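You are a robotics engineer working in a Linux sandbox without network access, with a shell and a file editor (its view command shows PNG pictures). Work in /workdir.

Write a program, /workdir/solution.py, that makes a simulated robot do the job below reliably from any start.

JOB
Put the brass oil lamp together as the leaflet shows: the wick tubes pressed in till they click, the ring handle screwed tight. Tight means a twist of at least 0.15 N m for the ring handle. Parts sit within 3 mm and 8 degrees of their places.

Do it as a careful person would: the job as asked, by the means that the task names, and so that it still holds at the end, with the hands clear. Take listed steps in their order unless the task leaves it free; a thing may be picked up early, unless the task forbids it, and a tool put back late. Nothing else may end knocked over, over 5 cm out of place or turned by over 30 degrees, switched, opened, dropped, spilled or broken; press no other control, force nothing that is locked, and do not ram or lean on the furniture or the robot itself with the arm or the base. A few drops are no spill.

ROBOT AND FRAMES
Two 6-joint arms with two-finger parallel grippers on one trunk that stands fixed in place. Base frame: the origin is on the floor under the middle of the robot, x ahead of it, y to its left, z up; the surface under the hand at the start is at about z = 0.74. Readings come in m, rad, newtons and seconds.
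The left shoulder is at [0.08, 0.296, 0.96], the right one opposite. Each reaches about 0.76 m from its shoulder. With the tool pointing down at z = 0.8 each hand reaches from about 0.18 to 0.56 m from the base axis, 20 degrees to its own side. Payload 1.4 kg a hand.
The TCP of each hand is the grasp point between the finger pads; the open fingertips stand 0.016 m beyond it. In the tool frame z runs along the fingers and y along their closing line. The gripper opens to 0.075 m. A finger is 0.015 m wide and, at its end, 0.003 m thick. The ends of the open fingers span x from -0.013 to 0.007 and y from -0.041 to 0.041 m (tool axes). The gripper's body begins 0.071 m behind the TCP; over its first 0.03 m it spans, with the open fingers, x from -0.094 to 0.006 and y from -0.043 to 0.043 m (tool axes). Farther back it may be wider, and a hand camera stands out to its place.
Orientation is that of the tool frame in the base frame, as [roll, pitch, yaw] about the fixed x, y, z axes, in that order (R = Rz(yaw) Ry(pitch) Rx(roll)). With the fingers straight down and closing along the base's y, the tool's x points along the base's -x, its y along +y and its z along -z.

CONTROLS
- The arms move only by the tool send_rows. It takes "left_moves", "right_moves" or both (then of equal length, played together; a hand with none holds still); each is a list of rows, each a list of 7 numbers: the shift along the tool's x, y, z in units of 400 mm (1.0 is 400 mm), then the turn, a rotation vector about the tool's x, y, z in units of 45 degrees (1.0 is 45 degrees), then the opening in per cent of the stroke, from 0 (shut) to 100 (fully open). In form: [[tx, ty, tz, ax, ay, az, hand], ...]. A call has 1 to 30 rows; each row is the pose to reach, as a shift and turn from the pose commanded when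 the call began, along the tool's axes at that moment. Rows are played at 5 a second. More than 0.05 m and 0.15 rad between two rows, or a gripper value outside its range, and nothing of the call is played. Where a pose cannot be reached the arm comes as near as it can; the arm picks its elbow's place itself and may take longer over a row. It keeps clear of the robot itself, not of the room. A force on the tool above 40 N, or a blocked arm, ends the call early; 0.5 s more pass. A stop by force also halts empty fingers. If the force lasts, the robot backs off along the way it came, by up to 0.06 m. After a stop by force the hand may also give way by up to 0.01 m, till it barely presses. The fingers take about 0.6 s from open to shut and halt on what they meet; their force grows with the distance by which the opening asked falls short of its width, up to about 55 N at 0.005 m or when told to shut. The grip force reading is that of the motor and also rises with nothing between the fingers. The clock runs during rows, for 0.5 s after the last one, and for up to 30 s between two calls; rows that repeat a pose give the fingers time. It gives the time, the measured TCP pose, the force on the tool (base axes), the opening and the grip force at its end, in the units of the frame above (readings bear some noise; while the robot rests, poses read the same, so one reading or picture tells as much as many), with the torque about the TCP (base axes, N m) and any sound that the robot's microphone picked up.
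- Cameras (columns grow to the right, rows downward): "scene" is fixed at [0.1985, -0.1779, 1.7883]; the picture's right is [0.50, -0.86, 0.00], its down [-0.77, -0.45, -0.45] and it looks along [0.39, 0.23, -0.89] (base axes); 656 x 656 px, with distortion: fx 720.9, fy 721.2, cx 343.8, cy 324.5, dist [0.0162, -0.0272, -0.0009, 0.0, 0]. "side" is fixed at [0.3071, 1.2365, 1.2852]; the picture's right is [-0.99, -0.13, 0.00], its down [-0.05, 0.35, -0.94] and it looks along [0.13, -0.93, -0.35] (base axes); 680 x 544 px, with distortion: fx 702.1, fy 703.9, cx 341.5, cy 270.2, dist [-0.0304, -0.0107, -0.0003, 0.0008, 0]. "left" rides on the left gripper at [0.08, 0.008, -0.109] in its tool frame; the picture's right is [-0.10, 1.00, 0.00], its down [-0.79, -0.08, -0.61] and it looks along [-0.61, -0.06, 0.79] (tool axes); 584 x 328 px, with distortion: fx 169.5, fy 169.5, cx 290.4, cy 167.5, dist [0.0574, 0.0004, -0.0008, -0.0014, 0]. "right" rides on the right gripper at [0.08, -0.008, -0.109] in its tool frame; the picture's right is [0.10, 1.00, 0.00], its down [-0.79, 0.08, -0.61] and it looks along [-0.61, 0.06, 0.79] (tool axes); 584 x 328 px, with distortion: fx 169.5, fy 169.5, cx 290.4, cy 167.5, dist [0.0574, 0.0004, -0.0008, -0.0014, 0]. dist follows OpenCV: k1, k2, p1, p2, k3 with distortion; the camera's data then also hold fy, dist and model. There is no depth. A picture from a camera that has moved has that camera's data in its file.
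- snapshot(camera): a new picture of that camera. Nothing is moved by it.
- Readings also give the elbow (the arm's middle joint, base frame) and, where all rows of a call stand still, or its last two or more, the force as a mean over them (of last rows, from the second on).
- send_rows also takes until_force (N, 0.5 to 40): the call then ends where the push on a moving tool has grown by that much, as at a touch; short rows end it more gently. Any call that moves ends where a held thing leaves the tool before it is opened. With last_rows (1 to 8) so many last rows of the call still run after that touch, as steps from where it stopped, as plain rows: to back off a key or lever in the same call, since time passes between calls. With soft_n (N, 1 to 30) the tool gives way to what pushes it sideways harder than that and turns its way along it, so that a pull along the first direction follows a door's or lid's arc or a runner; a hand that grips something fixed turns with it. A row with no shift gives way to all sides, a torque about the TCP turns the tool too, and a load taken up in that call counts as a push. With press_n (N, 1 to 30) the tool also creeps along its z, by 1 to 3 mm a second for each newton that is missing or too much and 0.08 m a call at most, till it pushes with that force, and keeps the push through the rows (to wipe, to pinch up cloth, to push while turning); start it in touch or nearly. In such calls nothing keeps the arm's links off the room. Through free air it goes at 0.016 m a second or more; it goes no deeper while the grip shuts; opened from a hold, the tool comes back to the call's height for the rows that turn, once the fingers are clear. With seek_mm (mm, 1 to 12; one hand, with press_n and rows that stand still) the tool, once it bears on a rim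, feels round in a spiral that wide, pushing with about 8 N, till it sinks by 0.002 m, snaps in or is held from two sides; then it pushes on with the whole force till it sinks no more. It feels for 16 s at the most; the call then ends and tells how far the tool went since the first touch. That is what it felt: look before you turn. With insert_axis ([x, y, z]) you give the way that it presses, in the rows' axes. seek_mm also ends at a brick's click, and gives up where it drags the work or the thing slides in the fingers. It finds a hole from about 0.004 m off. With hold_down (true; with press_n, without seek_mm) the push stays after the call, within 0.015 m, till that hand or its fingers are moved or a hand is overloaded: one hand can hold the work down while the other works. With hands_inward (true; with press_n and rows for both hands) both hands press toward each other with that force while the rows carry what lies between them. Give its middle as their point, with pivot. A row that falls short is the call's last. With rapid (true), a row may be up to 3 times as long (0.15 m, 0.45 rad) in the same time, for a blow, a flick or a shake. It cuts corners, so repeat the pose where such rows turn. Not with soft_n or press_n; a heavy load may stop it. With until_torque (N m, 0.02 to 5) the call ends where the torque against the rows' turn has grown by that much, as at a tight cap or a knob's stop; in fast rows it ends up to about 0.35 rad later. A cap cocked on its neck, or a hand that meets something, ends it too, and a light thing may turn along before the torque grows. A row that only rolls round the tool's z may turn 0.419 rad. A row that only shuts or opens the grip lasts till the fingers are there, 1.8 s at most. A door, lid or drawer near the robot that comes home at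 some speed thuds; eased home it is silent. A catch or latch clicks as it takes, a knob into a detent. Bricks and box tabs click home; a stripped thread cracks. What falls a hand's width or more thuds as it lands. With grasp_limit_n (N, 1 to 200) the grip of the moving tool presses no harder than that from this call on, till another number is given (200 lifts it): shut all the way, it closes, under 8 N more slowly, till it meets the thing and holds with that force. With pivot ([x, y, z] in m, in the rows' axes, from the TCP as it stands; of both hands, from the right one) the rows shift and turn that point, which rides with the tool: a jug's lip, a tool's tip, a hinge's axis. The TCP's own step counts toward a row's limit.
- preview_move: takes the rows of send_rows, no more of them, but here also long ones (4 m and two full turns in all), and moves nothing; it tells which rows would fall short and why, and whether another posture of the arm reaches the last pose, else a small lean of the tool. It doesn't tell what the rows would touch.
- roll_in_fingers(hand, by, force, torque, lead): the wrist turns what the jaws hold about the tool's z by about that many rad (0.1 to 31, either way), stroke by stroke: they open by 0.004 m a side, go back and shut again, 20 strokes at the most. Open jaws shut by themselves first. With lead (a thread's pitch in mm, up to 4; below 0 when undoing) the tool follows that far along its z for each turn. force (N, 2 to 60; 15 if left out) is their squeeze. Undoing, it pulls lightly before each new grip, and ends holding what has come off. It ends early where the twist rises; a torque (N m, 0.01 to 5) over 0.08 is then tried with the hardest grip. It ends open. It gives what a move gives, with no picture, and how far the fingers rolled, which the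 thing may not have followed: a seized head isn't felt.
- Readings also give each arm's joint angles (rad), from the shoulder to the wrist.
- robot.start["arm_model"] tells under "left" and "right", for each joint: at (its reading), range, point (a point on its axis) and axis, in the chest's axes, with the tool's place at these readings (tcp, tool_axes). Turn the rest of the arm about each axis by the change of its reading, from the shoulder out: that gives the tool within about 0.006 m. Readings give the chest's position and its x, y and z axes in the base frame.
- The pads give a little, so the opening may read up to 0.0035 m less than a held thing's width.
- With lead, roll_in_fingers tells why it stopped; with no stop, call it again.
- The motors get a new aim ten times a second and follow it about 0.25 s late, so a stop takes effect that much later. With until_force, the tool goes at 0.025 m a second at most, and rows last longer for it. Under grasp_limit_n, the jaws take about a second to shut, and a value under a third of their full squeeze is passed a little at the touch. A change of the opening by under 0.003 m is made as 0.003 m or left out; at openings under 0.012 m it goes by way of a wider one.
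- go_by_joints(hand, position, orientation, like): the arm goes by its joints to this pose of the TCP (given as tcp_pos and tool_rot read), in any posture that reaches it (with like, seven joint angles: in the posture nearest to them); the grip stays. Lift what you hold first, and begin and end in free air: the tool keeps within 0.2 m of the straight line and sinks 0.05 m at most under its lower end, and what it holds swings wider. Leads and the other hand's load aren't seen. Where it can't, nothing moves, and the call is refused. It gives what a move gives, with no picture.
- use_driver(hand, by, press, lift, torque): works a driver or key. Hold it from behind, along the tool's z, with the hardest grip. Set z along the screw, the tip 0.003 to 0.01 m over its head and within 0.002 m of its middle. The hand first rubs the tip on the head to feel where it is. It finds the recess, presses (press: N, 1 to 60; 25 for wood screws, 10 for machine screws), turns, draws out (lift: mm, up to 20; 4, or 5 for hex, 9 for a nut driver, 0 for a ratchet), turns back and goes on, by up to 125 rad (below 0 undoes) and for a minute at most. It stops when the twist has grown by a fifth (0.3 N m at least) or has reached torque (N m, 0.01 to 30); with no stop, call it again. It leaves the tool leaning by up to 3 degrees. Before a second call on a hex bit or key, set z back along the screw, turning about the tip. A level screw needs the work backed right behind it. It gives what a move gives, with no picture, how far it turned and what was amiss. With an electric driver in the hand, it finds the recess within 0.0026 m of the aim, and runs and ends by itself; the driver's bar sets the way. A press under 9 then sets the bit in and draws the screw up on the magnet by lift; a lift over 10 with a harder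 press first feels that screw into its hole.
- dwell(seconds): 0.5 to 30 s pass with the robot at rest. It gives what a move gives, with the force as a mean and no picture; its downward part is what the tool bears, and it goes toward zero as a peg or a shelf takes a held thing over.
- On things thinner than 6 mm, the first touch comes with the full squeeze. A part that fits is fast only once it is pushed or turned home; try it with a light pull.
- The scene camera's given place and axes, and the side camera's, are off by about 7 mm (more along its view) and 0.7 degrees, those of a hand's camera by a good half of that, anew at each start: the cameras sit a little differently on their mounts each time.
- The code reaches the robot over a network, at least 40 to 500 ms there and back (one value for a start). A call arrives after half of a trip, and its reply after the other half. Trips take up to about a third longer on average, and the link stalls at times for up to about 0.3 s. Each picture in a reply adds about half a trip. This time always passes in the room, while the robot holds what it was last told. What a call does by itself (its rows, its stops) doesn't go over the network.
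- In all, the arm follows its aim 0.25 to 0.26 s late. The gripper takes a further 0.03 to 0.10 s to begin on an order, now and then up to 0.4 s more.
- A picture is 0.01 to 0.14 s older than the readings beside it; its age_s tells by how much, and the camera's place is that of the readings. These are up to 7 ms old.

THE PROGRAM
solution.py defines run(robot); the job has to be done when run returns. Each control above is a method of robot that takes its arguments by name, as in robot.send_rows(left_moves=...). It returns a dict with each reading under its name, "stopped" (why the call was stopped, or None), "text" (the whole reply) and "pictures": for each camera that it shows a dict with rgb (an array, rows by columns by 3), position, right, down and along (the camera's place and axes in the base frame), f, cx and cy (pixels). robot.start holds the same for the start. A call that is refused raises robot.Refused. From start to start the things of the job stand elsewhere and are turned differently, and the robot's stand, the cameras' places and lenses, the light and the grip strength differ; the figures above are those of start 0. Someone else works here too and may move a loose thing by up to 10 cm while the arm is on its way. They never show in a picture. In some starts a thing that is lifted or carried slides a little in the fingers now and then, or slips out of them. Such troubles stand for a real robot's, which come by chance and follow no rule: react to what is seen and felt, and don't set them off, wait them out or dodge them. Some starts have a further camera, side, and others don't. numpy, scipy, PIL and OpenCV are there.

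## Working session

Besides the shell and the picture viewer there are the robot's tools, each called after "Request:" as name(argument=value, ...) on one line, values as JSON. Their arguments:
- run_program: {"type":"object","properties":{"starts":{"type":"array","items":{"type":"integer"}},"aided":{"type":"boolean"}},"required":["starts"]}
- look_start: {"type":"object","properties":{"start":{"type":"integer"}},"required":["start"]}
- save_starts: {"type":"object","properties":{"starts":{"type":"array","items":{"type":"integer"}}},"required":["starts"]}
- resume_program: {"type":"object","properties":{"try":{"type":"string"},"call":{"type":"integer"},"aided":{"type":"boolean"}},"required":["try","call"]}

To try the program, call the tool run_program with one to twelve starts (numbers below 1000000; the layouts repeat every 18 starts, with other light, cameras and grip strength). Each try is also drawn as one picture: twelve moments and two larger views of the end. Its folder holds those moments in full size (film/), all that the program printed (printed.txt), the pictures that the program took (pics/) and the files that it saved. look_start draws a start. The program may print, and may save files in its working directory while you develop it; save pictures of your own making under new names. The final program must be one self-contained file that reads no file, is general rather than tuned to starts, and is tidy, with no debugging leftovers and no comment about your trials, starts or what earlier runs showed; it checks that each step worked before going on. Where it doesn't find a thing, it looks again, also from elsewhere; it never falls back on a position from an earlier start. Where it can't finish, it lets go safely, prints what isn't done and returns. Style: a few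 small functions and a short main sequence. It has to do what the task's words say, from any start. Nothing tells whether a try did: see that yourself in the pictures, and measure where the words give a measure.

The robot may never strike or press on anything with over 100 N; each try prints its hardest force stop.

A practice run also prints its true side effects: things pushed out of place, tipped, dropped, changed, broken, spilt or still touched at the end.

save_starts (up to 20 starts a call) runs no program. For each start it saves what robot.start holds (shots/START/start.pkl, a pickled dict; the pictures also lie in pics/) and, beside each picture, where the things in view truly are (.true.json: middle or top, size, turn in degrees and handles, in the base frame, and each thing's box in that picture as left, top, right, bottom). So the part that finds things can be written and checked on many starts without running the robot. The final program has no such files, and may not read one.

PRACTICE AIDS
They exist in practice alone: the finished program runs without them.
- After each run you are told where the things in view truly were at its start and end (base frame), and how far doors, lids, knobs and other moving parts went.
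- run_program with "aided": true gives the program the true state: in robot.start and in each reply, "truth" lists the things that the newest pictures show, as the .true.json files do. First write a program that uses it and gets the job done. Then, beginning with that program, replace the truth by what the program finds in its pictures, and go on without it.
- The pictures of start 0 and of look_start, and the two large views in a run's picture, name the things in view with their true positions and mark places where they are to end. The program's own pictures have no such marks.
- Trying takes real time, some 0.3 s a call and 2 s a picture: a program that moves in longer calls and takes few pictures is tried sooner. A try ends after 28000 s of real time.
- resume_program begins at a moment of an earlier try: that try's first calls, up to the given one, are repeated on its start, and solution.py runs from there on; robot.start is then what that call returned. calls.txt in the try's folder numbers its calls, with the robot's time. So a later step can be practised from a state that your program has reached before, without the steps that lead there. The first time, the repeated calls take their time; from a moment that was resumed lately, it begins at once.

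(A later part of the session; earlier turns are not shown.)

Request:
run_program(starts=[200,201,202,203,204,205,206,207,208,209,210,211])

```text
start 200: the program ran to its end; ended at 837 s after 406 calls; force stops 0; side effects: none; picture: runs/040_start200/film.png
truly, at the start (base frame, m): lamp foot middle [0.493, -0.064, 0.837], turned 8.0 degrees; lamp stem middle [0.447, 0.246, 0.775], turned 118.0 degrees; oil font middle [0.526, 0.102, 0.768], turned 172.0 degrees; font cover middle [0.298, -0.244, 0.753], turned 54.0 degrees; wick tube middle [0.337, -0.097, 0.749], turned 60.0 degrees; wick tube middle [0.573, -0.207, 0.749], turned 137.0 degrees; wick tube middle [0.599, -0.284, 0.749], turned 112.0 degrees; ring handle middle [0.38, -0.394, 0.748], turned 27.0 degrees; parts board middle [0.46, -0.315, 0.753], turned -90.0 degrees
truly, at the end (base frame, m): lamp foot middle [0.329, 0.045, 0.837], turned 28.0 degrees; lamp stem middle [0.329, 0.045, 0.81], turned -139.0 degrees; oil font middle [0.336, 0.058, 0.873], turned 155.0 degrees; font cover middle [0.33, 0.044, 0.913], turned 168.0 degrees; wick tube middle [0.355, 0.099, 0.899], turned 17.0 degrees; wick tube middle [0.364, -0.005, 0.899], turned -67.0 degrees; wick tube middle [0.27, 0.04, 0.899], turned 174.0 degrees; ring handle middle [0.329, 0.045, 0.959], turned 81.0 degrees; parts board middle [0.46, -0.315, 0.753], turned -90.0 degrees
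The lamp is put together.

start 201: the program ran to its end; ended at 1423 s after 596 calls; force stops 0; side effects: none; picture: runs/040_start201/film.png
truly, at the start (base frame, m): lamp foot middle [0.479, 0.104, 0.837], turned -94.0 degrees; lamp stem middle [0.628, 0.003, 0.775], turned 159.0 degrees; oil font middle [0.441, 0.309, 0.768], turned 53.0 degrees; font cover middle [0.415, -0.035, 0.753], turned -94.0 degrees; wick tube middle [0.522, -0.267, 0.749], turned 18.0 degrees; wick tube middle [0.619, 0.11, 0.749], turned -40.0 degrees; wick tube middle [0.339, -0.062, 0.749], turned 176.0 degrees; ring handle middle [0.563, -0.093, 0.766], turned -106.0 degrees; parts board middle [0.556, -0.121, 0.753], turned -88.0 degrees
truly, at the end (base frame, m): lamp foot middle [0.327, 0.08, 0.837], turned -105.0 degrees; lamp stem middle [0.327, 0.08, 0.81], turned -150.0 degrees; oil font middle [0.319, 0.066, 0.873], turned -29.0 degrees; font cover middle [0.326, 0.08, 0.913], turned -117.0 degrees; wick tube middle [0.295, 0.131, 0.899], turned -179.0 degrees; wick tube middle [0.297, 0.027, 0.899], turned -1.0 degrees; wick tube middle [0.386, 0.081, 0.899], turned 75.0 degrees; ring handle middle [0.327, 0.08, 0.959], turned 167.0 degrees
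the stem is not found
the stem is not found
The lamp is put together.

start 202: the program ran to its end; ended at 900 s after 448 calls; force stops 0; side effects: none; picture: runs/040_start202/film.png
truly, at the start (base frame, m): lamp foot middle [0.533, 0.132, 0.837], turned -102.0 degrees; lamp stem middle [0.487, 0.029, 0.775], turned -24.0 degrees; oil font middle [0.422, 0.326, 0.768], turned 57.0 degrees; font cover middle [0.331, -0.24, 0.753], turned -154.0 degrees; wick tube middle [0.384, -0.026, 0.749], turned -28.0 degrees; wick tube middle [0.57, 0.002, 0.749], turned -113.0 degrees; wick tube middle [0.329, 0.112, 0.749], turned 143.0 degrees; ring handle middle [0.504, -0.113, 0.754], turned -49.0 degrees; parts board middle [0.539, -0.2, 0.753], turned -97.0 degrees
truly, at the end (base frame, m): lamp foot middle [0.283, -0.079, 0.837], turned -139.0 degrees; lamp stem middle [0.283, -0.079, 0.81], turned -26.0 degrees; oil font middle [0.293, -0.091, 0.873], turned 44.0 degrees; font cover middle [0.283, -0.08, 0.913], turned -31.0 degrees; wick tube middle [0.224, -0.094, 0.899], turned -60.0 degrees; wick tube middle [0.324, -0.123, 0.899], turned -74.0 degrees; wick tube middle [0.299, -0.022, 0.899], turned 67.0 degrees; ring handle middle [0.283, -0.079, 0.959], turned 155.0 degrees; parts board middle [0.539, -0.2, 0.753], turned -97.0 degrees
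The lamp is put together.

start 203: the program ran to its end; ended at 849 s after 461 calls; force stops 0; side effects: none; picture: runs/040_start203/film.png
truly, at the start (base frame, m): lamp foot middle [0.563, 0.068, 0.837], turned 41.0 degrees; lamp stem middle [0.547, 0.253, 0.775], turned 57.0 degrees; oil font middle [0.348, 0.276, 0.768], turned -158.0 degrees; font cover middle [0.554, -0.271, 0.753], turned -57.0 degrees; wick tube middle [0.47, 0.2, 0.749], turned -108.0 degrees; wick tube middle [0.39, 0.12, 0.749], turned -34.0 degrees; wick tube middle [0.434, 0.054, 0.749], turned 22.0 degrees; ring handle middle [0.6, -0.198, 0.755], turned -62.0 degrees; parts board middle [0.524, -0.147, 0.753], turned -64.0 degrees
truly, at the end (base frame, m): lamp foot middle [0.31, -0.011, 0.837], turned -1.0 degrees; lamp stem middle [0.31, -0.011, 0.81], turned -131.0 degrees; oil font middle [0.325, -0.009, 0.873], turned 98.0 degrees; font cover middle [0.31, -0.011, 0.913], turned -31.0 degrees; wick tube middle [0.369, -0.003, 0.899], turned 78.0 degrees; wick tube middle [0.287, -0.067, 0.899], turned 115.0 degrees; wick tube middle [0.273, 0.036, 0.899], turned 80.0 degrees; ring handle middle [0.31, -0.011, 0.959], turned 121.0 degrees
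The lamp is put together.

start 204: the program ran to its end; ended at 858 s after 439 calls; force stops 0; side effects: none; picture: runs/040_start204/film.png
truly, at the start (base frame, m): lamp foot middle [0.556, 0.167, 0.837], turned 155.0 degrees; lamp stem middle [0.424, 0.23, 0.775], turned -104.0 degrees; oil font middle [0.399, 0.402, 0.768], turned 60.0 degrees; font cover middle [0.533, 0.338, 0.753], turned -132.0 degrees; wick tube middle [0.599, -0.121, 0.749], turned -48.0 degrees; wick tube middle [0.433, 0.008, 0.749], turned -6.0 degrees; wick tube middle [0.428, -0.2, 0.749], turned -172.0 degrees; ring handle middle [0.362, -0.216, 0.748], turned -126.0 degrees; parts board middle [0.51, -0.115, 0.753], turned -90.0 degrees
truly, at the end (base frame, m): lamp foot middle [0.29, -0.008, 0.837], turned 119.0 degrees; lamp stem middle [0.29, -0.008, 0.81], turned -127.0 degrees; oil font middle [0.277, -0.016, 0.873], turned -57.0 degrees; font cover middle [0.29, -0.008, 0.913], turned -180.0 degrees; wick tube middle [0.343, -0.035, 0.899], turned -82.0 degrees; wick tube middle [0.239, -0.04, 0.899], turned -69.0 degrees; wick tube middle [0.286, 0.052, 0.899], turned 168.0 degrees; ring handle middle [0.29, -0.008, 0.959], turned 38.0 degrees
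The lamp is put together.

start 205: the program ran to its end; ended at 1038 s after 462 calls; force stops 0; side effects: none; picture: runs/040_start205/film.png
truly, at the start (base frame, m): lamp foot middle [0.469, 0.016, 0.837], turned 74.0 degrees; lamp stem middle [0.624, -0.203, 0.775], turned -176.0 degrees; oil font middle [0.672, 0.104, 0.768], turned 163.0 degrees; font cover middle [0.358, -0.094, 0.753], turned -148.0 degrees; wick tube middle [0.522, -0.287, 0.749], turned -81.0 degrees; wick tube middle [0.472, -0.169, 0.749], turned -129.0 degrees; wick tube middle [0.475, -0.239, 0.749], turned -124.0 degrees; ring handle middle [0.561, -0.146, 0.748], turned 143.0 degrees; parts board middle [0.35, -0.301, 0.753], turned -135.0 degrees; leaflet middle [0.746, -0.311, 0.873], turned -127.0 degrees
truly, at the end (base frame, m): lamp foot middle [0.347, 0.04, 0.837], turned 74.0 degrees; lamp stem middle [0.348, 0.04, 0.81], turned -137.0 degrees; oil font middle [0.361, 0.047, 0.873], turned 118.0 degrees; font cover middle [0.347, 0.04, 0.913], turned -152.0 degrees; wick tube middle [0.345, -0.02, 0.899], turned 162.0 degrees; wick tube middle [0.297, 0.072, 0.899], turned -130.0 degrees; wick tube middle [0.401, 0.067, 0.899], turned -73.0 degrees; ring handle middle [0.347, 0.04, 0.959], turned 72.0 degrees; parts board middle [0.35, -0.301, 0.753], turned -135.0 degrees
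the cover is not where it should be
The lamp is put together.

start 206: the program ran to its end; ended at 927 s after 428 calls; force stops 0; side effects: none; picture: runs/040_start206/film.png
truly, at the start (base frame, m): lamp foot middle [0.393, 0.325, 0.837], turned 29.0 degrees; lamp stem middle [0.461, -0.195, 0.775], turned -124.0 degrees; oil font middle [0.553, 0.087, 0.768], turned 3.0 degrees; font cover middle [0.361, 0.11, 0.753], turned -148.0 degrees; wick tube middle [0.231, -0.129, 0.749], turned -59.0 degrees; wick tube middle [0.435, -0.07, 0.749], turned -37.0 degrees; wick tube middle [0.494, -0.101, 0.749], turned 81.0 degrees; ring handle middle [0.438, -0.375, 0.762], turned -95.0 degrees; parts board middle [0.484, -0.314, 0.753], turned -85.0 degrees
truly, at the end (base frame, m): lamp foot middle [0.273, 0.008, 0.837], turned -38.0 degrees; lamp stem middle [0.272, 0.008, 0.81], turned 45.0 degrees; oil font middle [0.263, -0.004, 0.873], turned -39.0 degrees; font cover middle [0.272, 0.008, 0.913], turned -163.0 degrees; wick tube middle [0.332, -0.001, 0.899], turned -136.0 degrees; wick tube middle [0.251, 0.064, 0.899], turned -163.0 degrees; wick tube middle [0.235, -0.039, 0.899], turned -73.0 degrees; ring handle middle [0.273, 0.008, 0.959], turned 54.0 degrees; parts board middle [0.484, -0.308, 0.753], turned -86.0 degrees
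The lamp is put together.

start 207: the program ran to its end; ended at 1122 s after 476 calls; force stops 0; side effects: none; picture: runs/040_start207/film.png
truly, at the start (base frame, m): lamp foot middle [0.488, 0.078, 0.837], turned -180.0 degrees; lamp stem middle [0.515, -0.059, 0.775], turned -166.0 degrees; oil font middle [0.367, 0.284, 0.768], turned -56.0 degrees; font cover middle [0.337, -0.145, 0.753], turned 68.0 degrees; wick tube middle [0.304, -0.275, 0.749], turned -120.0 degrees; wick tube middle [0.26, -0.147, 0.749], turned -65.0 degrees; wick tube middle [0.3, 0.034, 0.749], turned -34.0 degrees; ring handle middle [0.562, -0.215, 0.748], turned 45.0 degrees; parts board middle [0.46, -0.265, 0.753], turned -90.0 degrees
truly, at the end (base frame, m): lamp foot middle [0.325, -0.004, 0.837], turned 161.0 degrees; lamp stem middle [0.325, -0.004, 0.81], turned -123.0 degrees; oil font middle [0.31, -0.002, 0.873], turned -98.0 degrees; font cover middle [0.325, -0.004, 0.913], turned 95.0 degrees; wick tube middle [0.266, 0.004, 0.899], turned 164.0 degrees; wick tube middle [0.362, 0.044, 0.899], turned 155.0 degrees; wick tube middle [0.348, -0.059, 0.899], turned -78.0 degrees; ring handle middle [0.325, -0.004, 0.959], turned 176.0 degrees; parts board middle [0.46, -0.265, 0.753], turned -90.0 degrees
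the font slipped out of the hand
the ring slipped out of the hand
The lamp is put together.

start 208: the program ran to its end; ended at 885 s after 399 calls; force stops 0; side effects: none; picture: runs/040_start208/film.png
truly, at the start (base frame, m): lamp foot middle [0.581, -0.109, 0.837], turned -153.0 degrees; lamp stem middle [0.737, 0.023, 0.775], turned 166.0 degrees; oil font middle [0.494, 0.156, 0.768], turned 163.0 degrees; font cover middle [0.483, -0.373, 0.753], turned 79.0 degrees; wick tube middle [0.364, -0.077, 0.749], turned -28.0 degrees; wick tube middle [0.5, -0.007, 0.749], turned 65.0 degrees; wick tube middle [0.327, -0.185, 0.749], turned -23.0 degrees; ring handle middle [0.481, -0.233, 0.748], turned -17.0 degrees; parts board middle [0.35, -0.301, 0.753], turned -135.0 degrees
truly, at the end (base frame, m): lamp foot middle [0.355, 0.042, 0.837], turned -110.0 degrees; lamp stem middle [0.355, 0.042, 0.81], turned 112.0 degrees; oil font middle [0.363, 0.055, 0.873], turned 148.0 degrees; font cover middle [0.355, 0.042, 0.913], turned 95.0 degrees; wick tube middle [0.383, -0.011, 0.899], turned -179.0 degrees; wick tube middle [0.387, 0.093, 0.899], turned 73.0 degrees; wick tube middle [0.295, 0.045, 0.899], turned -93.0 degrees; ring handle middle [0.355, 0.042, 0.959], turned 171.0 degrees; parts board middle [0.35, -0.301, 0.753], turned -135.0 degrees
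The lamp is put together.

start 209: the program ran to its end; ended at 848 s after 415 calls; force stops 0; side effects: none; picture: runs/040_start209/film.png
truly, at the start (base frame, m): lamp foot middle [0.399, 0.208, 0.837], turned 95.0 degrees; lamp stem middle [0.573, 0.236, 0.775], turned 34.0 degrees; oil font middle [0.502, 0.361, 0.768], turned -154.0 degrees; font cover middle [0.39, -0.008, 0.753], turned 41.0 degrees; wick tube middle [0.391, -0.107, 0.749], turned 74.0 degrees; wick tube middle [0.588, 0.0, 0.749], turned -145.0 degrees; wick tube middle [0.706, -0.251, 0.749], turned -175.0 degrees; ring handle middle [0.57, -0.088, 0.759], turned -143.0 degrees
truly, at the end (base frame, m): lamp foot middle [0.32, 0.112, 0.837], turned 67.0 degrees; lamp stem middle [0.321, 0.112, 0.81], turned 0.0 degrees; oil font middle [0.324, 0.127, 0.873], turned 168.0 degrees; font cover middle [0.321, 0.113, 0.913], turned 69.0 degrees; wick tube middle [0.365, 0.072, 0.899], turned 68.0 degrees; wick tube middle [0.264, 0.094, 0.899], turned -51.0 degrees; wick tube middle [0.334, 0.171, 0.899], turned 154.0 degrees; ring handle middle [0.32, 0.112, 0.959], turned 83.0 degrees
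The lamp is put together.

start 210: the program ran to its end; ended at 915 s after 480 calls; force stops 0; side effects: none; picture: runs/040_start210/film.png
truly, at the start (base frame, m): lamp foot middle [0.604, 0.036, 0.837], turned -159.0 degrees; lamp stem middle [0.502, 0.168, 0.775], turned -15.0 degrees; oil font middle [0.356, 0.244, 0.768], turned 11.0 degrees; font cover middle [0.615, 0.163, 0.753], turned -177.0 degrees; wick tube middle [0.367, 0.064, 0.749], turned 120.0 degrees; wick tube middle [0.439, 0.031, 0.749], turned -66.0 degrees; wick tube middle [0.473, -0.261, 0.749], turned -37.0 degrees; ring handle middle [0.472, -0.127, 0.758], turned -101.0 degrees; parts board middle [0.531, -0.136, 0.753], turned -88.0 degrees
truly, at the end (base frame, m): lamp foot middle [0.318, -0.082, 0.837], turned 173.0 degrees; lamp stem middle [0.318, -0.082, 0.81], turned 168.0 degrees; oil font middle [0.304, -0.079, 0.873], turned -98.0 degrees; font cover middle [0.318, -0.082, 0.913], turned 144.0 degrees; wick tube middle [0.341, -0.137, 0.899], turned 31.0 degrees; wick tube middle [0.355, -0.034, 0.899], turned -118.0 degrees; wick tube middle [0.259, -0.073, 0.899], turned -20.0 degrees; ring handle middle [0.318, -0.082, 0.959], turned 156.0 degrees
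the tube 1 is not where it should be
The lamp is put together.

start 211: the program ran to its end; ended at 941 s after 447 calls; force stops 0; side effects: none; picture: runs/040_start211/film.png
truly, at the start (base frame, m): lamp foot middle [0.482, 0.005, 0.837], turned 96.0 degrees; lamp stem middle [0.563, 0.179, 0.775], turned -162.0 degrees; oil font middle [0.43, 0.323, 0.768], turned -148.0 degrees; font cover middle [0.453, 0.151, 0.753], turned -64.0 degrees; wick tube middle [0.6, -0.125, 0.749], turned -155.0 degrees; wick tube middle [0.326, 0.041, 0.749], turned -169.0 degrees; wick tube middle [0.312, -0.046, 0.749], turned -48.0 degrees; ring handle middle [0.413, -0.306, 0.748], turned 102.0 degrees; parts board middle [0.46, -0.165, 0.753], turned -90.0 degrees
truly, at the end (base frame, m): lamp foot middle [0.27, 0.145, 0.837], turned 125.0 degrees; lamp stem middle [0.269, 0.145, 0.81], turned 14.0 degrees; oil font middle [0.276, 0.158, 0.873], turned 153.0 degrees; font cover middle [0.27, 0.145, 0.913], turned 50.0 degrees; wick tube middle [0.302, 0.095, 0.899], turned -67.0 degrees; wick tube middle [0.296, 0.198, 0.899], turned 112.0 degrees; wick tube middle [0.21, 0.141, 0.899], turned -82.0 degrees; ring handle middle [0.27, 0.145, 0.959], turned 121.0 degrees; parts board middle [0.46, -0.165, 0.753], turned -90.0 degrees
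the stem slipped out of the hand
the stem slipped out of the hand
the ring slipped out of the hand
The lamp is put together.
```

```bash
cd /workdir; ls runs/040_start201/pics | grep png | head -50 | tr '\n' ' '; cat dev/pm.py; cat tmp/d1.py; cat dev/data.py | head -40
```

```text
000_left.png 000_right.png 000_scene.png 000_side.png 004_scene.png 005_left.png 006_right.png 009_left.png 013_right.png 017_left.png 021_right.png 025_left.png 029_right.png 033_left.png 037_right.png 041_left.png 044_left.png 046_left.png 049_left.png 058_left.png 062_left.png 084_left.png 087_scene.png 088_left.png 089_right.png 091_left.png 096_right.png 099_left.png 103_right.png 107_left.png 111_right.png 114_left.png 118_right.png 120_scene.png 121_left.png 122_right.png 124_left.png 128_right.png 132_left.png 135_right.png 139_left.png 142_right.png 146_left.png 149_right.png 153_left.png 155_left.png 157_left.png 166_left.png 171_left.png 190_left.png import sys,glob,cv2,numpy as np
# usage: pm.py run cols width n n n   (raw pictures of a run by number)
run=sorted(glob.glob(f'/workdir/runs/{sys.argv[1]}*'))[0];cols=int(sys.argv[2]);W=int(sys.argv[3]);ims=[]
for n in sys.argv[4:]:
    f=glob.glob(f'{run}/pics/{int(n):03d}_*.png')[0];im=cv2.imread(f);im=(255*(im/255.)**.8).astype(np.uint8)
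    if 'scene' in f:im=im[:370]
    im=cv2.resize(im,None,fx=W/im.shape[1],fy=W/im.shape[1],interpolation=cv2.INTER_AREA);cv2.putText(im,n,(5,20),0,.7,(0,255,255),2);ims.append(im)
H=max(i.shape[0] for i in ims);ims=[np.pad(i,((0,H-i.shape[0]),(0,0),(0,0))) for i in ims]
while len(ims)%cols:ims.append(ims[0]*0)
cv2.imwrite('/workdir/tmp/a.png',np.vstack([np.hstack(ims[i:i+cols]) for i in range(0,len(ims),cols)]))
import sys,time;sys.path.insert(0,'dev')
from data import *
ims=[]
for s in map(int,sys.argv[1:]):
    r=readings(s);B=Belief(r);t=time.time();p=Picture(r['pictures']['scene'])
    survey(B,'scene',p,THINGS)
    print(s,'%.0fs'%(time.time()-t),compare(B,s),'|',' '.join('%.2f'%sh for n,c,sh,z in B.trace if c==1),flush=True)
    ims.append(cv2.resize(outline_all(B,'scene',p,p.data['rgb'][:,:,::-1].copy()),(400,400),interpolation=cv2.INTER_AREA))
ims+=[0*ims[0]]*(-len(ims)%4)
cv2.imwrite('tmp/a%s.png'%sys.argv[1],np.vstack([np.hstack(ims[i:i+4]) for i in range(0,len(ims),4)]))
from dbg import *
def readings(s):
    if s<38:return pickle.load(open(f'/workdir/shots/{s}/start.pkl','rb'))
    r=pickle.load(open(f'/workdir/runs/022_start{s}/parked.pkl','rb'));L=pickle.load(open(f'/workdir/runs/022_start{s}/log.pkl','rb'))
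    r['pictures']={l['cam']:l['data'] for l in L[:3]};return r
def compare(B,s):
    T=true_parts(s);out=[]
    for n in THINGS:
        if n not in B.parts:out.append(n+':MISSING');continue
        if n in('leaflet','board'):
            t=[t for t in all_truth(s) if n in t['name']]
            if t:
                c=B[n]@[0,.0965*(n=='leaflet'),0,1];a=(np.degrees(np.arctan2(B[n][1,0],B[n][0,0]))-t[0]['yaw']+90)%180-90
                out.append('%s:%d/%d'%(n[:2],norm(c[:2]-t[0]['centre'][:2])*1000,a))
            continue
        d,k=min((norm(middle(n,B[n])-middle(n,T[k])),k) for k in T if kind(k)==kind(n))
        a=np.degrees(np.arccos(np.clip(B[n][:3,2]@T[k][:3,2],-1,1)))
        if n=='font':a=(np.degrees(gap(B[n],T[k])[5])+60)%120-60
        out.append('%s:%d/%d%s'%(n[:2],d*1000,a,'!!!' if d>.035 or abs(a)>20 else ''))
    return ' '.join(out)
def outline_all(B,cam,p,im):
    for n in B.parts:
        m=p.coarse(p.draw(p.blank(),shape_of(n),B.relation(n,cam+' camera')[0])).astype(np.uint8)
        cv2.drawContours(im,cv2.findContours(m,cv2.RETR_LIST,cv2.CHAIN_APPROX_NONE)[0],-1,(255,0,255),1)
    return im
```

```bash
cd /workdir; cmp solution.py tmp/solution_040.py && echo same; wc -l solution.py; cat runs/040_start201/printed.txt; ls runs/040_start201/pics | head -80
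```

```text
same
1655 solution.py
the stem is not found
the stem is not found
The lamp is put together.
000_left.json
000_left.png
000_right.json
000_right.png
000_scene.json
000_scene.png
000_side.json
000_side.png
004_scene.json
004_scene.png
005_left.json
005_left.png
006_right.json
006_right.png
009_left.json
009_left.png
013_right.json
013_right.png
017_left.json
017_left.png
021_right.json
021_right.png
025_left.json
025_left.png
029_right.json
029_right.png
033_left.json
033_left.png
037_right.json
037_right.png
041_left.json
041_left.png
044_left.json
044_left.png
046_left.json
046_left.png
049_left.json
049_left.png
058_left.json
058_left.png
062_left.json
062_left.png
084_left.json
084_left.png
087_scene.json
087_scene.png
088_left.json
088_left.png
089_right.json
089_right.png
091_left.json
091_left.png
096_right.json
096_right.png
099_left.json
099_left.png
103_right.json
103_right.png
107_left.json
107_left.png
111_right.json
111_right.png
114_left.json
114_left.png
118_right.json
118_right.png
120_scene.json
120_scene.png
121_left.json
121_left.png
122_right.json
122_right.png
124_left.json
124_left.png
128_right.json
128_right.png
132_left.json
132_left.png
135_right.json
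135_right.png
```

```bash
cd /workdir; cat src/4_finding.py
```

```text
# ---------------------------------------------------------------- finding things

RESTS = {  # the size of a thing's details (mm), and how it can rest, the usual way first: the tilt of its axis and
    "leaflet": (15, {0: 360}),  # the turn after which it then looks the same (degrees)
    "foot": (5, {0: 0}),
    "board": (7, {0: 180}),
    "font": (4, {0: 120, 180: 120, 48: 360, 90: 360}),
    "ring": (3, {98: 360}),
    "cover": (3, {0: 0, 139: 360, 180: 0}),
    "stem": (3, {0: 0, -90: 180}),
    "tube": (2.5, {90: 360}),
}
TUBES = ["tube 1", "tube 2", "tube 3"]
THINGS = [*RESTS][:-1] + TUBES
PARTS = ["foot", "stem", "font", *TUBES, "cover", "ring"]
ANCHOR = np.array([[0, 0, 0.01]])  # a point that lies within each part


def middle(name, T):
    return apply(T, shape_of(name).middle[None])[..., 0, :]


def lowest(name, T):
    return (T[..., 2, :3] @ shape_of(name).points.T).min(-1) + T[..., 2, 3]


def resting(name, tilt):
    """The pose of a thing that rests with its anchor over the origin."""
    T = spin(0, rad(tilt)) @ spin(2, np.pi / 2 * (name == "font")) @ shift(*-ANCHOR[0])
    return shift(0, 0, -lowest(name, T)) @ T


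def settled(name, T):
    """The resting pose on the table that is nearest to T."""
    rests = np.array([resting(name, tilt) for tilt in RESTS[kind(name)][1]])
    rests = (spin(2, rad(np.arange(360)))[:, None] @ rests).reshape(-1, 4, 4)
    rest = rests[((rests[:, :3, :3] * T[:3, :3]).sum(1) @ [name == "font", 0, 9]).argmax()]
    return shift(*(middle(name, T) - middle(name, rest))[:2], TABLE) @ rest


def from_props(belief, points):
    """How far points are from what a part may lean on: the board and the foot's plate."""
    props = [(belief[name] @ T, size) for name in {"board", "foot"} & {*belief.parts}
             for T, size in shape_of(name).solids[:2]]
    return np.min([points[..., 2]] + [distance(points, *prop) for prop in props], 0)


def propped(belief, name, T):
    return name in PARTS[1:] and from_props(belief, apply(T, shape_of(name).points)).min() < 0.01


def doubt(belief, name, T, far, turn):
    """How far (mm, degrees) a resting thing may be from the pose T, in its own axes."""
    height, tilt = (0.2, 0.1) if T[2, 2] > 0.99 or name in TUBES else (0.3, 1) if name == "ring" else (1, 4)
    height, tilt = (min(far, 8), turn) if propped(belief, name, T) else (height, tilt)
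    return adjoint(inv(T) @ shift(*middle(name, T))) @ spread(far, far, height, tilt, tilt, turn)


def rested(belief, name, T, eye):
    """T moved along the line of sight till the thing just touches the table or a prop."""
    ray = middle(name, T) - eye
    moves = np.linspace(0.03, -0.03, 61)[:, None] * ray / ray[2]
    points = apply(T, shape_of(name).points[::3]) + moves[:, None]
    free = np.minimum(points[..., 2] - TABLE, from_props(belief, points)).min(1) > -0.001
    return shift(*moves[max(np.cumprod(free).sum() - 1, 0)]) @ T


def variants(belief, name, T, eye):
    """The poses that are easily taken for T."""
    centre = shift(0, 0, 0.015 if name in TUBES else shape_of(name).middle[2])
    poses = [T, T @ centre @ spin(0, np.pi) @ inv(centre)] if name in TUBES else [T]
    if propped(belief, name, T):
        turns = [spin(2, rad(roll)) @ spin(0, rad(tilt)) @ spin(2, -rad(roll) * (name != "ring"))
                 for roll in (range(-60, 91, 30) if name == "ring" else (0, 90)) for tilt in (-20, 0, 20)]
        return [rested(belief, name, U @ centre @ turn @ inv(centre), eye) for U in poses for turn in turns]
    return poses


def matched(belief, name, camera, picture, T, L, hidden):
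    """The score and pose of the best fit of a thing near T; a hand's camera may be somewhat off itself."""
    shape, (eye, G) = shape_of(name), belief.locate(camera + " camera")
    H = adjoint(inv(T)) @ G * (camera in SIDE)
    own, cameras = L @ L.T, H @ belief.P @ H.T
    both = root(own + cameras)
    z, _, share, _ = picture.match(shape, inv(eye) @ T, both, hidden)
    score = (share + picture.likeness(shape, inv(eye) @ T @ motion(both @ z), hidden)) / 2
    return score, T @ motion(own @ np.linalg.solve(own + cameras / 9, both @ z))


def best(options):
    return max(options, key=lambda option: option[0], default=(-np.inf, None))


def refit(belief, name, camera, picture, guess):
    """The score and pose of the best fit of a resting thing near a guess; a leaning one is likelier to lie low."""
    eye, hidden, fits = belief[camera + " camera"][:3, 3], belief.cover(camera, picture, name), []
    for T in variants(belief, name, guess, eye):
        score, T = matched(belief, name, camera, picture, T, doubt(belief, name, T, 4, 11), hidden)
        if propped(belief, name, T):
            U = rested(belief, name, T, eye)
            height = middle(name, U)[2] - middle(name, settled(name, U))[2]
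            score, T = score - 4 * (height + abs(U - T)[2, 3] - 0.01), U
        fits.append((score, T))
    return best(fits)


def table_grid(step):
    x, y = np.mgrid[0.15:1.0:step, -0.7:0.7:step]
    return np.stack([x, y, np.full_like(x, TABLE)], -1)


def guesses(belief, name, camera, picture, tilt, near):
    """Scores and poses at which the outline of a thing that rests at this tilt runs round its stuff: the best three."""
    shape, (detail, periods), eye = shape_of(name), RESTS[kind(name)], belief[camera + " camera"]
    places, rest, found, chosen = table_grid(detail / 1000).reshape(-1, 3), resting(name, tilt), [], []
    if near is None:
        near = eye[:3, 3] + eye[:3, 2] * (eye[2, 3] - TABLE) / max(-eye[2, 2], 0.5)
    else:
        places = places[norm((places - near)[:, :2], axis=1) < 0.14]
    reach = detail / 1000 * picture.data["f"] / norm(near - eye[:3, 3])
    layer = cv2.GaussianBlur(picture.paper() if name == "leaflet" else picture.brass, (0, 0), 0.5 * reach)
    places[from_props(belief, places) < 0.001, 2] += 2 * shape_of("board").middle[2]
    U = picture.pixels(apply(inv(eye), places + apply(rest, ANCHOR)))
    places = places[(lookup(layer, U) > 0.15) & ((U > 0) & (U < picture.size)).all(1)]
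    count = int(12 * periods[tilt] * shape.radius / detail) + 1
    for turn in spin(2, np.linspace(0, rad(periods[tilt]), count, False)) @ rest:
        X, _, n, _ = picture.outline(shape, inv(eye) @ shift(*near[:2], TABLE) @ turn, picture.blank())
        some = RNG.permutation(len(X))[:80]
        U, step = picture.pixels(apply(inv(eye), places[:, None] + apply(turn, X[some]))), 0.7 * reach * n[some]
        scores = (lookup(layer, U - step) - lookup(layer, U + step)).sum(1) / max(len(some), 30)
        found += [(scores[k], shift(*places[k]) @ turn) for k in np.argsort(-scores)[:60]]
    for score, T in sorted(found, key=lambda guess: -guess[0]):
        if len(chosen) < 3 and all(norm(middle(name, T) - middle(name, U)) > 0.02 for _, U in chosen):
            chosen.append((score, T))
    return [guess for guess in chosen if guess[0] > 0.5 * chosen[0][0]]


def find(belief, name, camera, picture, last=None):
    """Search a picture for a thing, all over or near its last pose, and take it in if it is there."""
    near, found = None if last is None else middle(name, last), []
    for rank, tilt in enumerate([*RESTS[kind(name)][1]][:None if name in belief.lost else 1]):
        fits = guesses(belief, name, camera, picture, tilt, near)
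        if name != "leaflet":
            starts = [T for _, T in fits] + [last] * (last is not None and not rank)
            fits = [refit(belief, name, camera, picture, T) for T in starts]
        found += [(score - 0.03 * (rank > 0) + 0.15 * (last is not None and norm(middle(name, T) - near) < 0.03), T)
                  for score, T in fits if score > (0.2 if name == "leaflet" else 0.57)]
    score, T = best(found)
    belief.trace.append((name, 1, max(score, 0), 0 if T is None else np.degrees(np.arccos(T[2, 2] * 0.9999))))#DEV
    if found:
        belief.add(name, T, doubt(belief, name, T, 20, 8))
        if name != "leaflet":
            belief.observe(name, camera, picture)


def find_lamp(belief, picture):
    """Search the scene camera's picture for the foot, which has been moved with what is on it."""
    last = belief["foot"]
    for _, guess in guesses(belief, "foot", "scene", picture, 0, last[:3, 3]):
        belief.put("foot", pose(last[:3, :3], guess[:3, 3]), doubt(belief, "foot", last, 6, 5))
        if belief.observe("foot", "scene", picture) > 0:
            belief.spot = belief["foot"][:3, 3]
            return
    belief.put("foot", last, doubt(belief, "foot", last, 20, 5))


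def survey(belief, camera, picture, wanted, last=None):
    """Wipe the known things out of a picture and search it for the wanted ones, the large ones first."""
    picture.erase(picture.glare(0.005 * picture.data["f"] / (picture.pose[2, 3] - TABLE)), 1)
    for name in sorted(THINGS, key=lambda name: name not in belief.parts):
        if name in wanted and name not in belief.parts:
            find(belief, name, camera, picture, last)
            if name not in belief.parts and name in PARTS:
                return
        if name in belief.parts:
            mask = picture.draw(picture.blank(), shape_of(name), belief.relation(name, camera + " camera")[0])
            picture.discount(mask) if name == "board" else picture.erase(picture.coarse(mask, 2))


def table_room(belief, picture):
    """Places on the table, and how far round each the scene camera shows table."""
    places, view = table_grid(0.005), inv(belief["scene camera"])
    level = np.log(cv2.GaussianBlur(picture.light, (0, 0), 1.5) + 10)
    bare = np.uint8((cv2.morphologyEx(level, cv2.MORPH_GRADIENT, disc(2)) < 0.12) & (abs(picture.colour) < 0.15))
    things = np.vstack([apply(view @ belief[name], shape_of(name).points) for name in belief.parts])
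    hull = cv2.fillConvexPoly(0 * bare, cv2.convexHull(picture.pixels(things).astype(np.int32)), 1)
    bare = np.pad((bare | cv2.dilate(hull, disc(9)))[1:-1, 1:-1], 1)
    room = cv2.distanceTransform(lookup(bare, picture.pixels(apply(view, places))), cv2.DIST_L2, 5) * 0.005
    return places[::2, ::2].reshape(-1, 3), room[::2, ::2].ravel()
```

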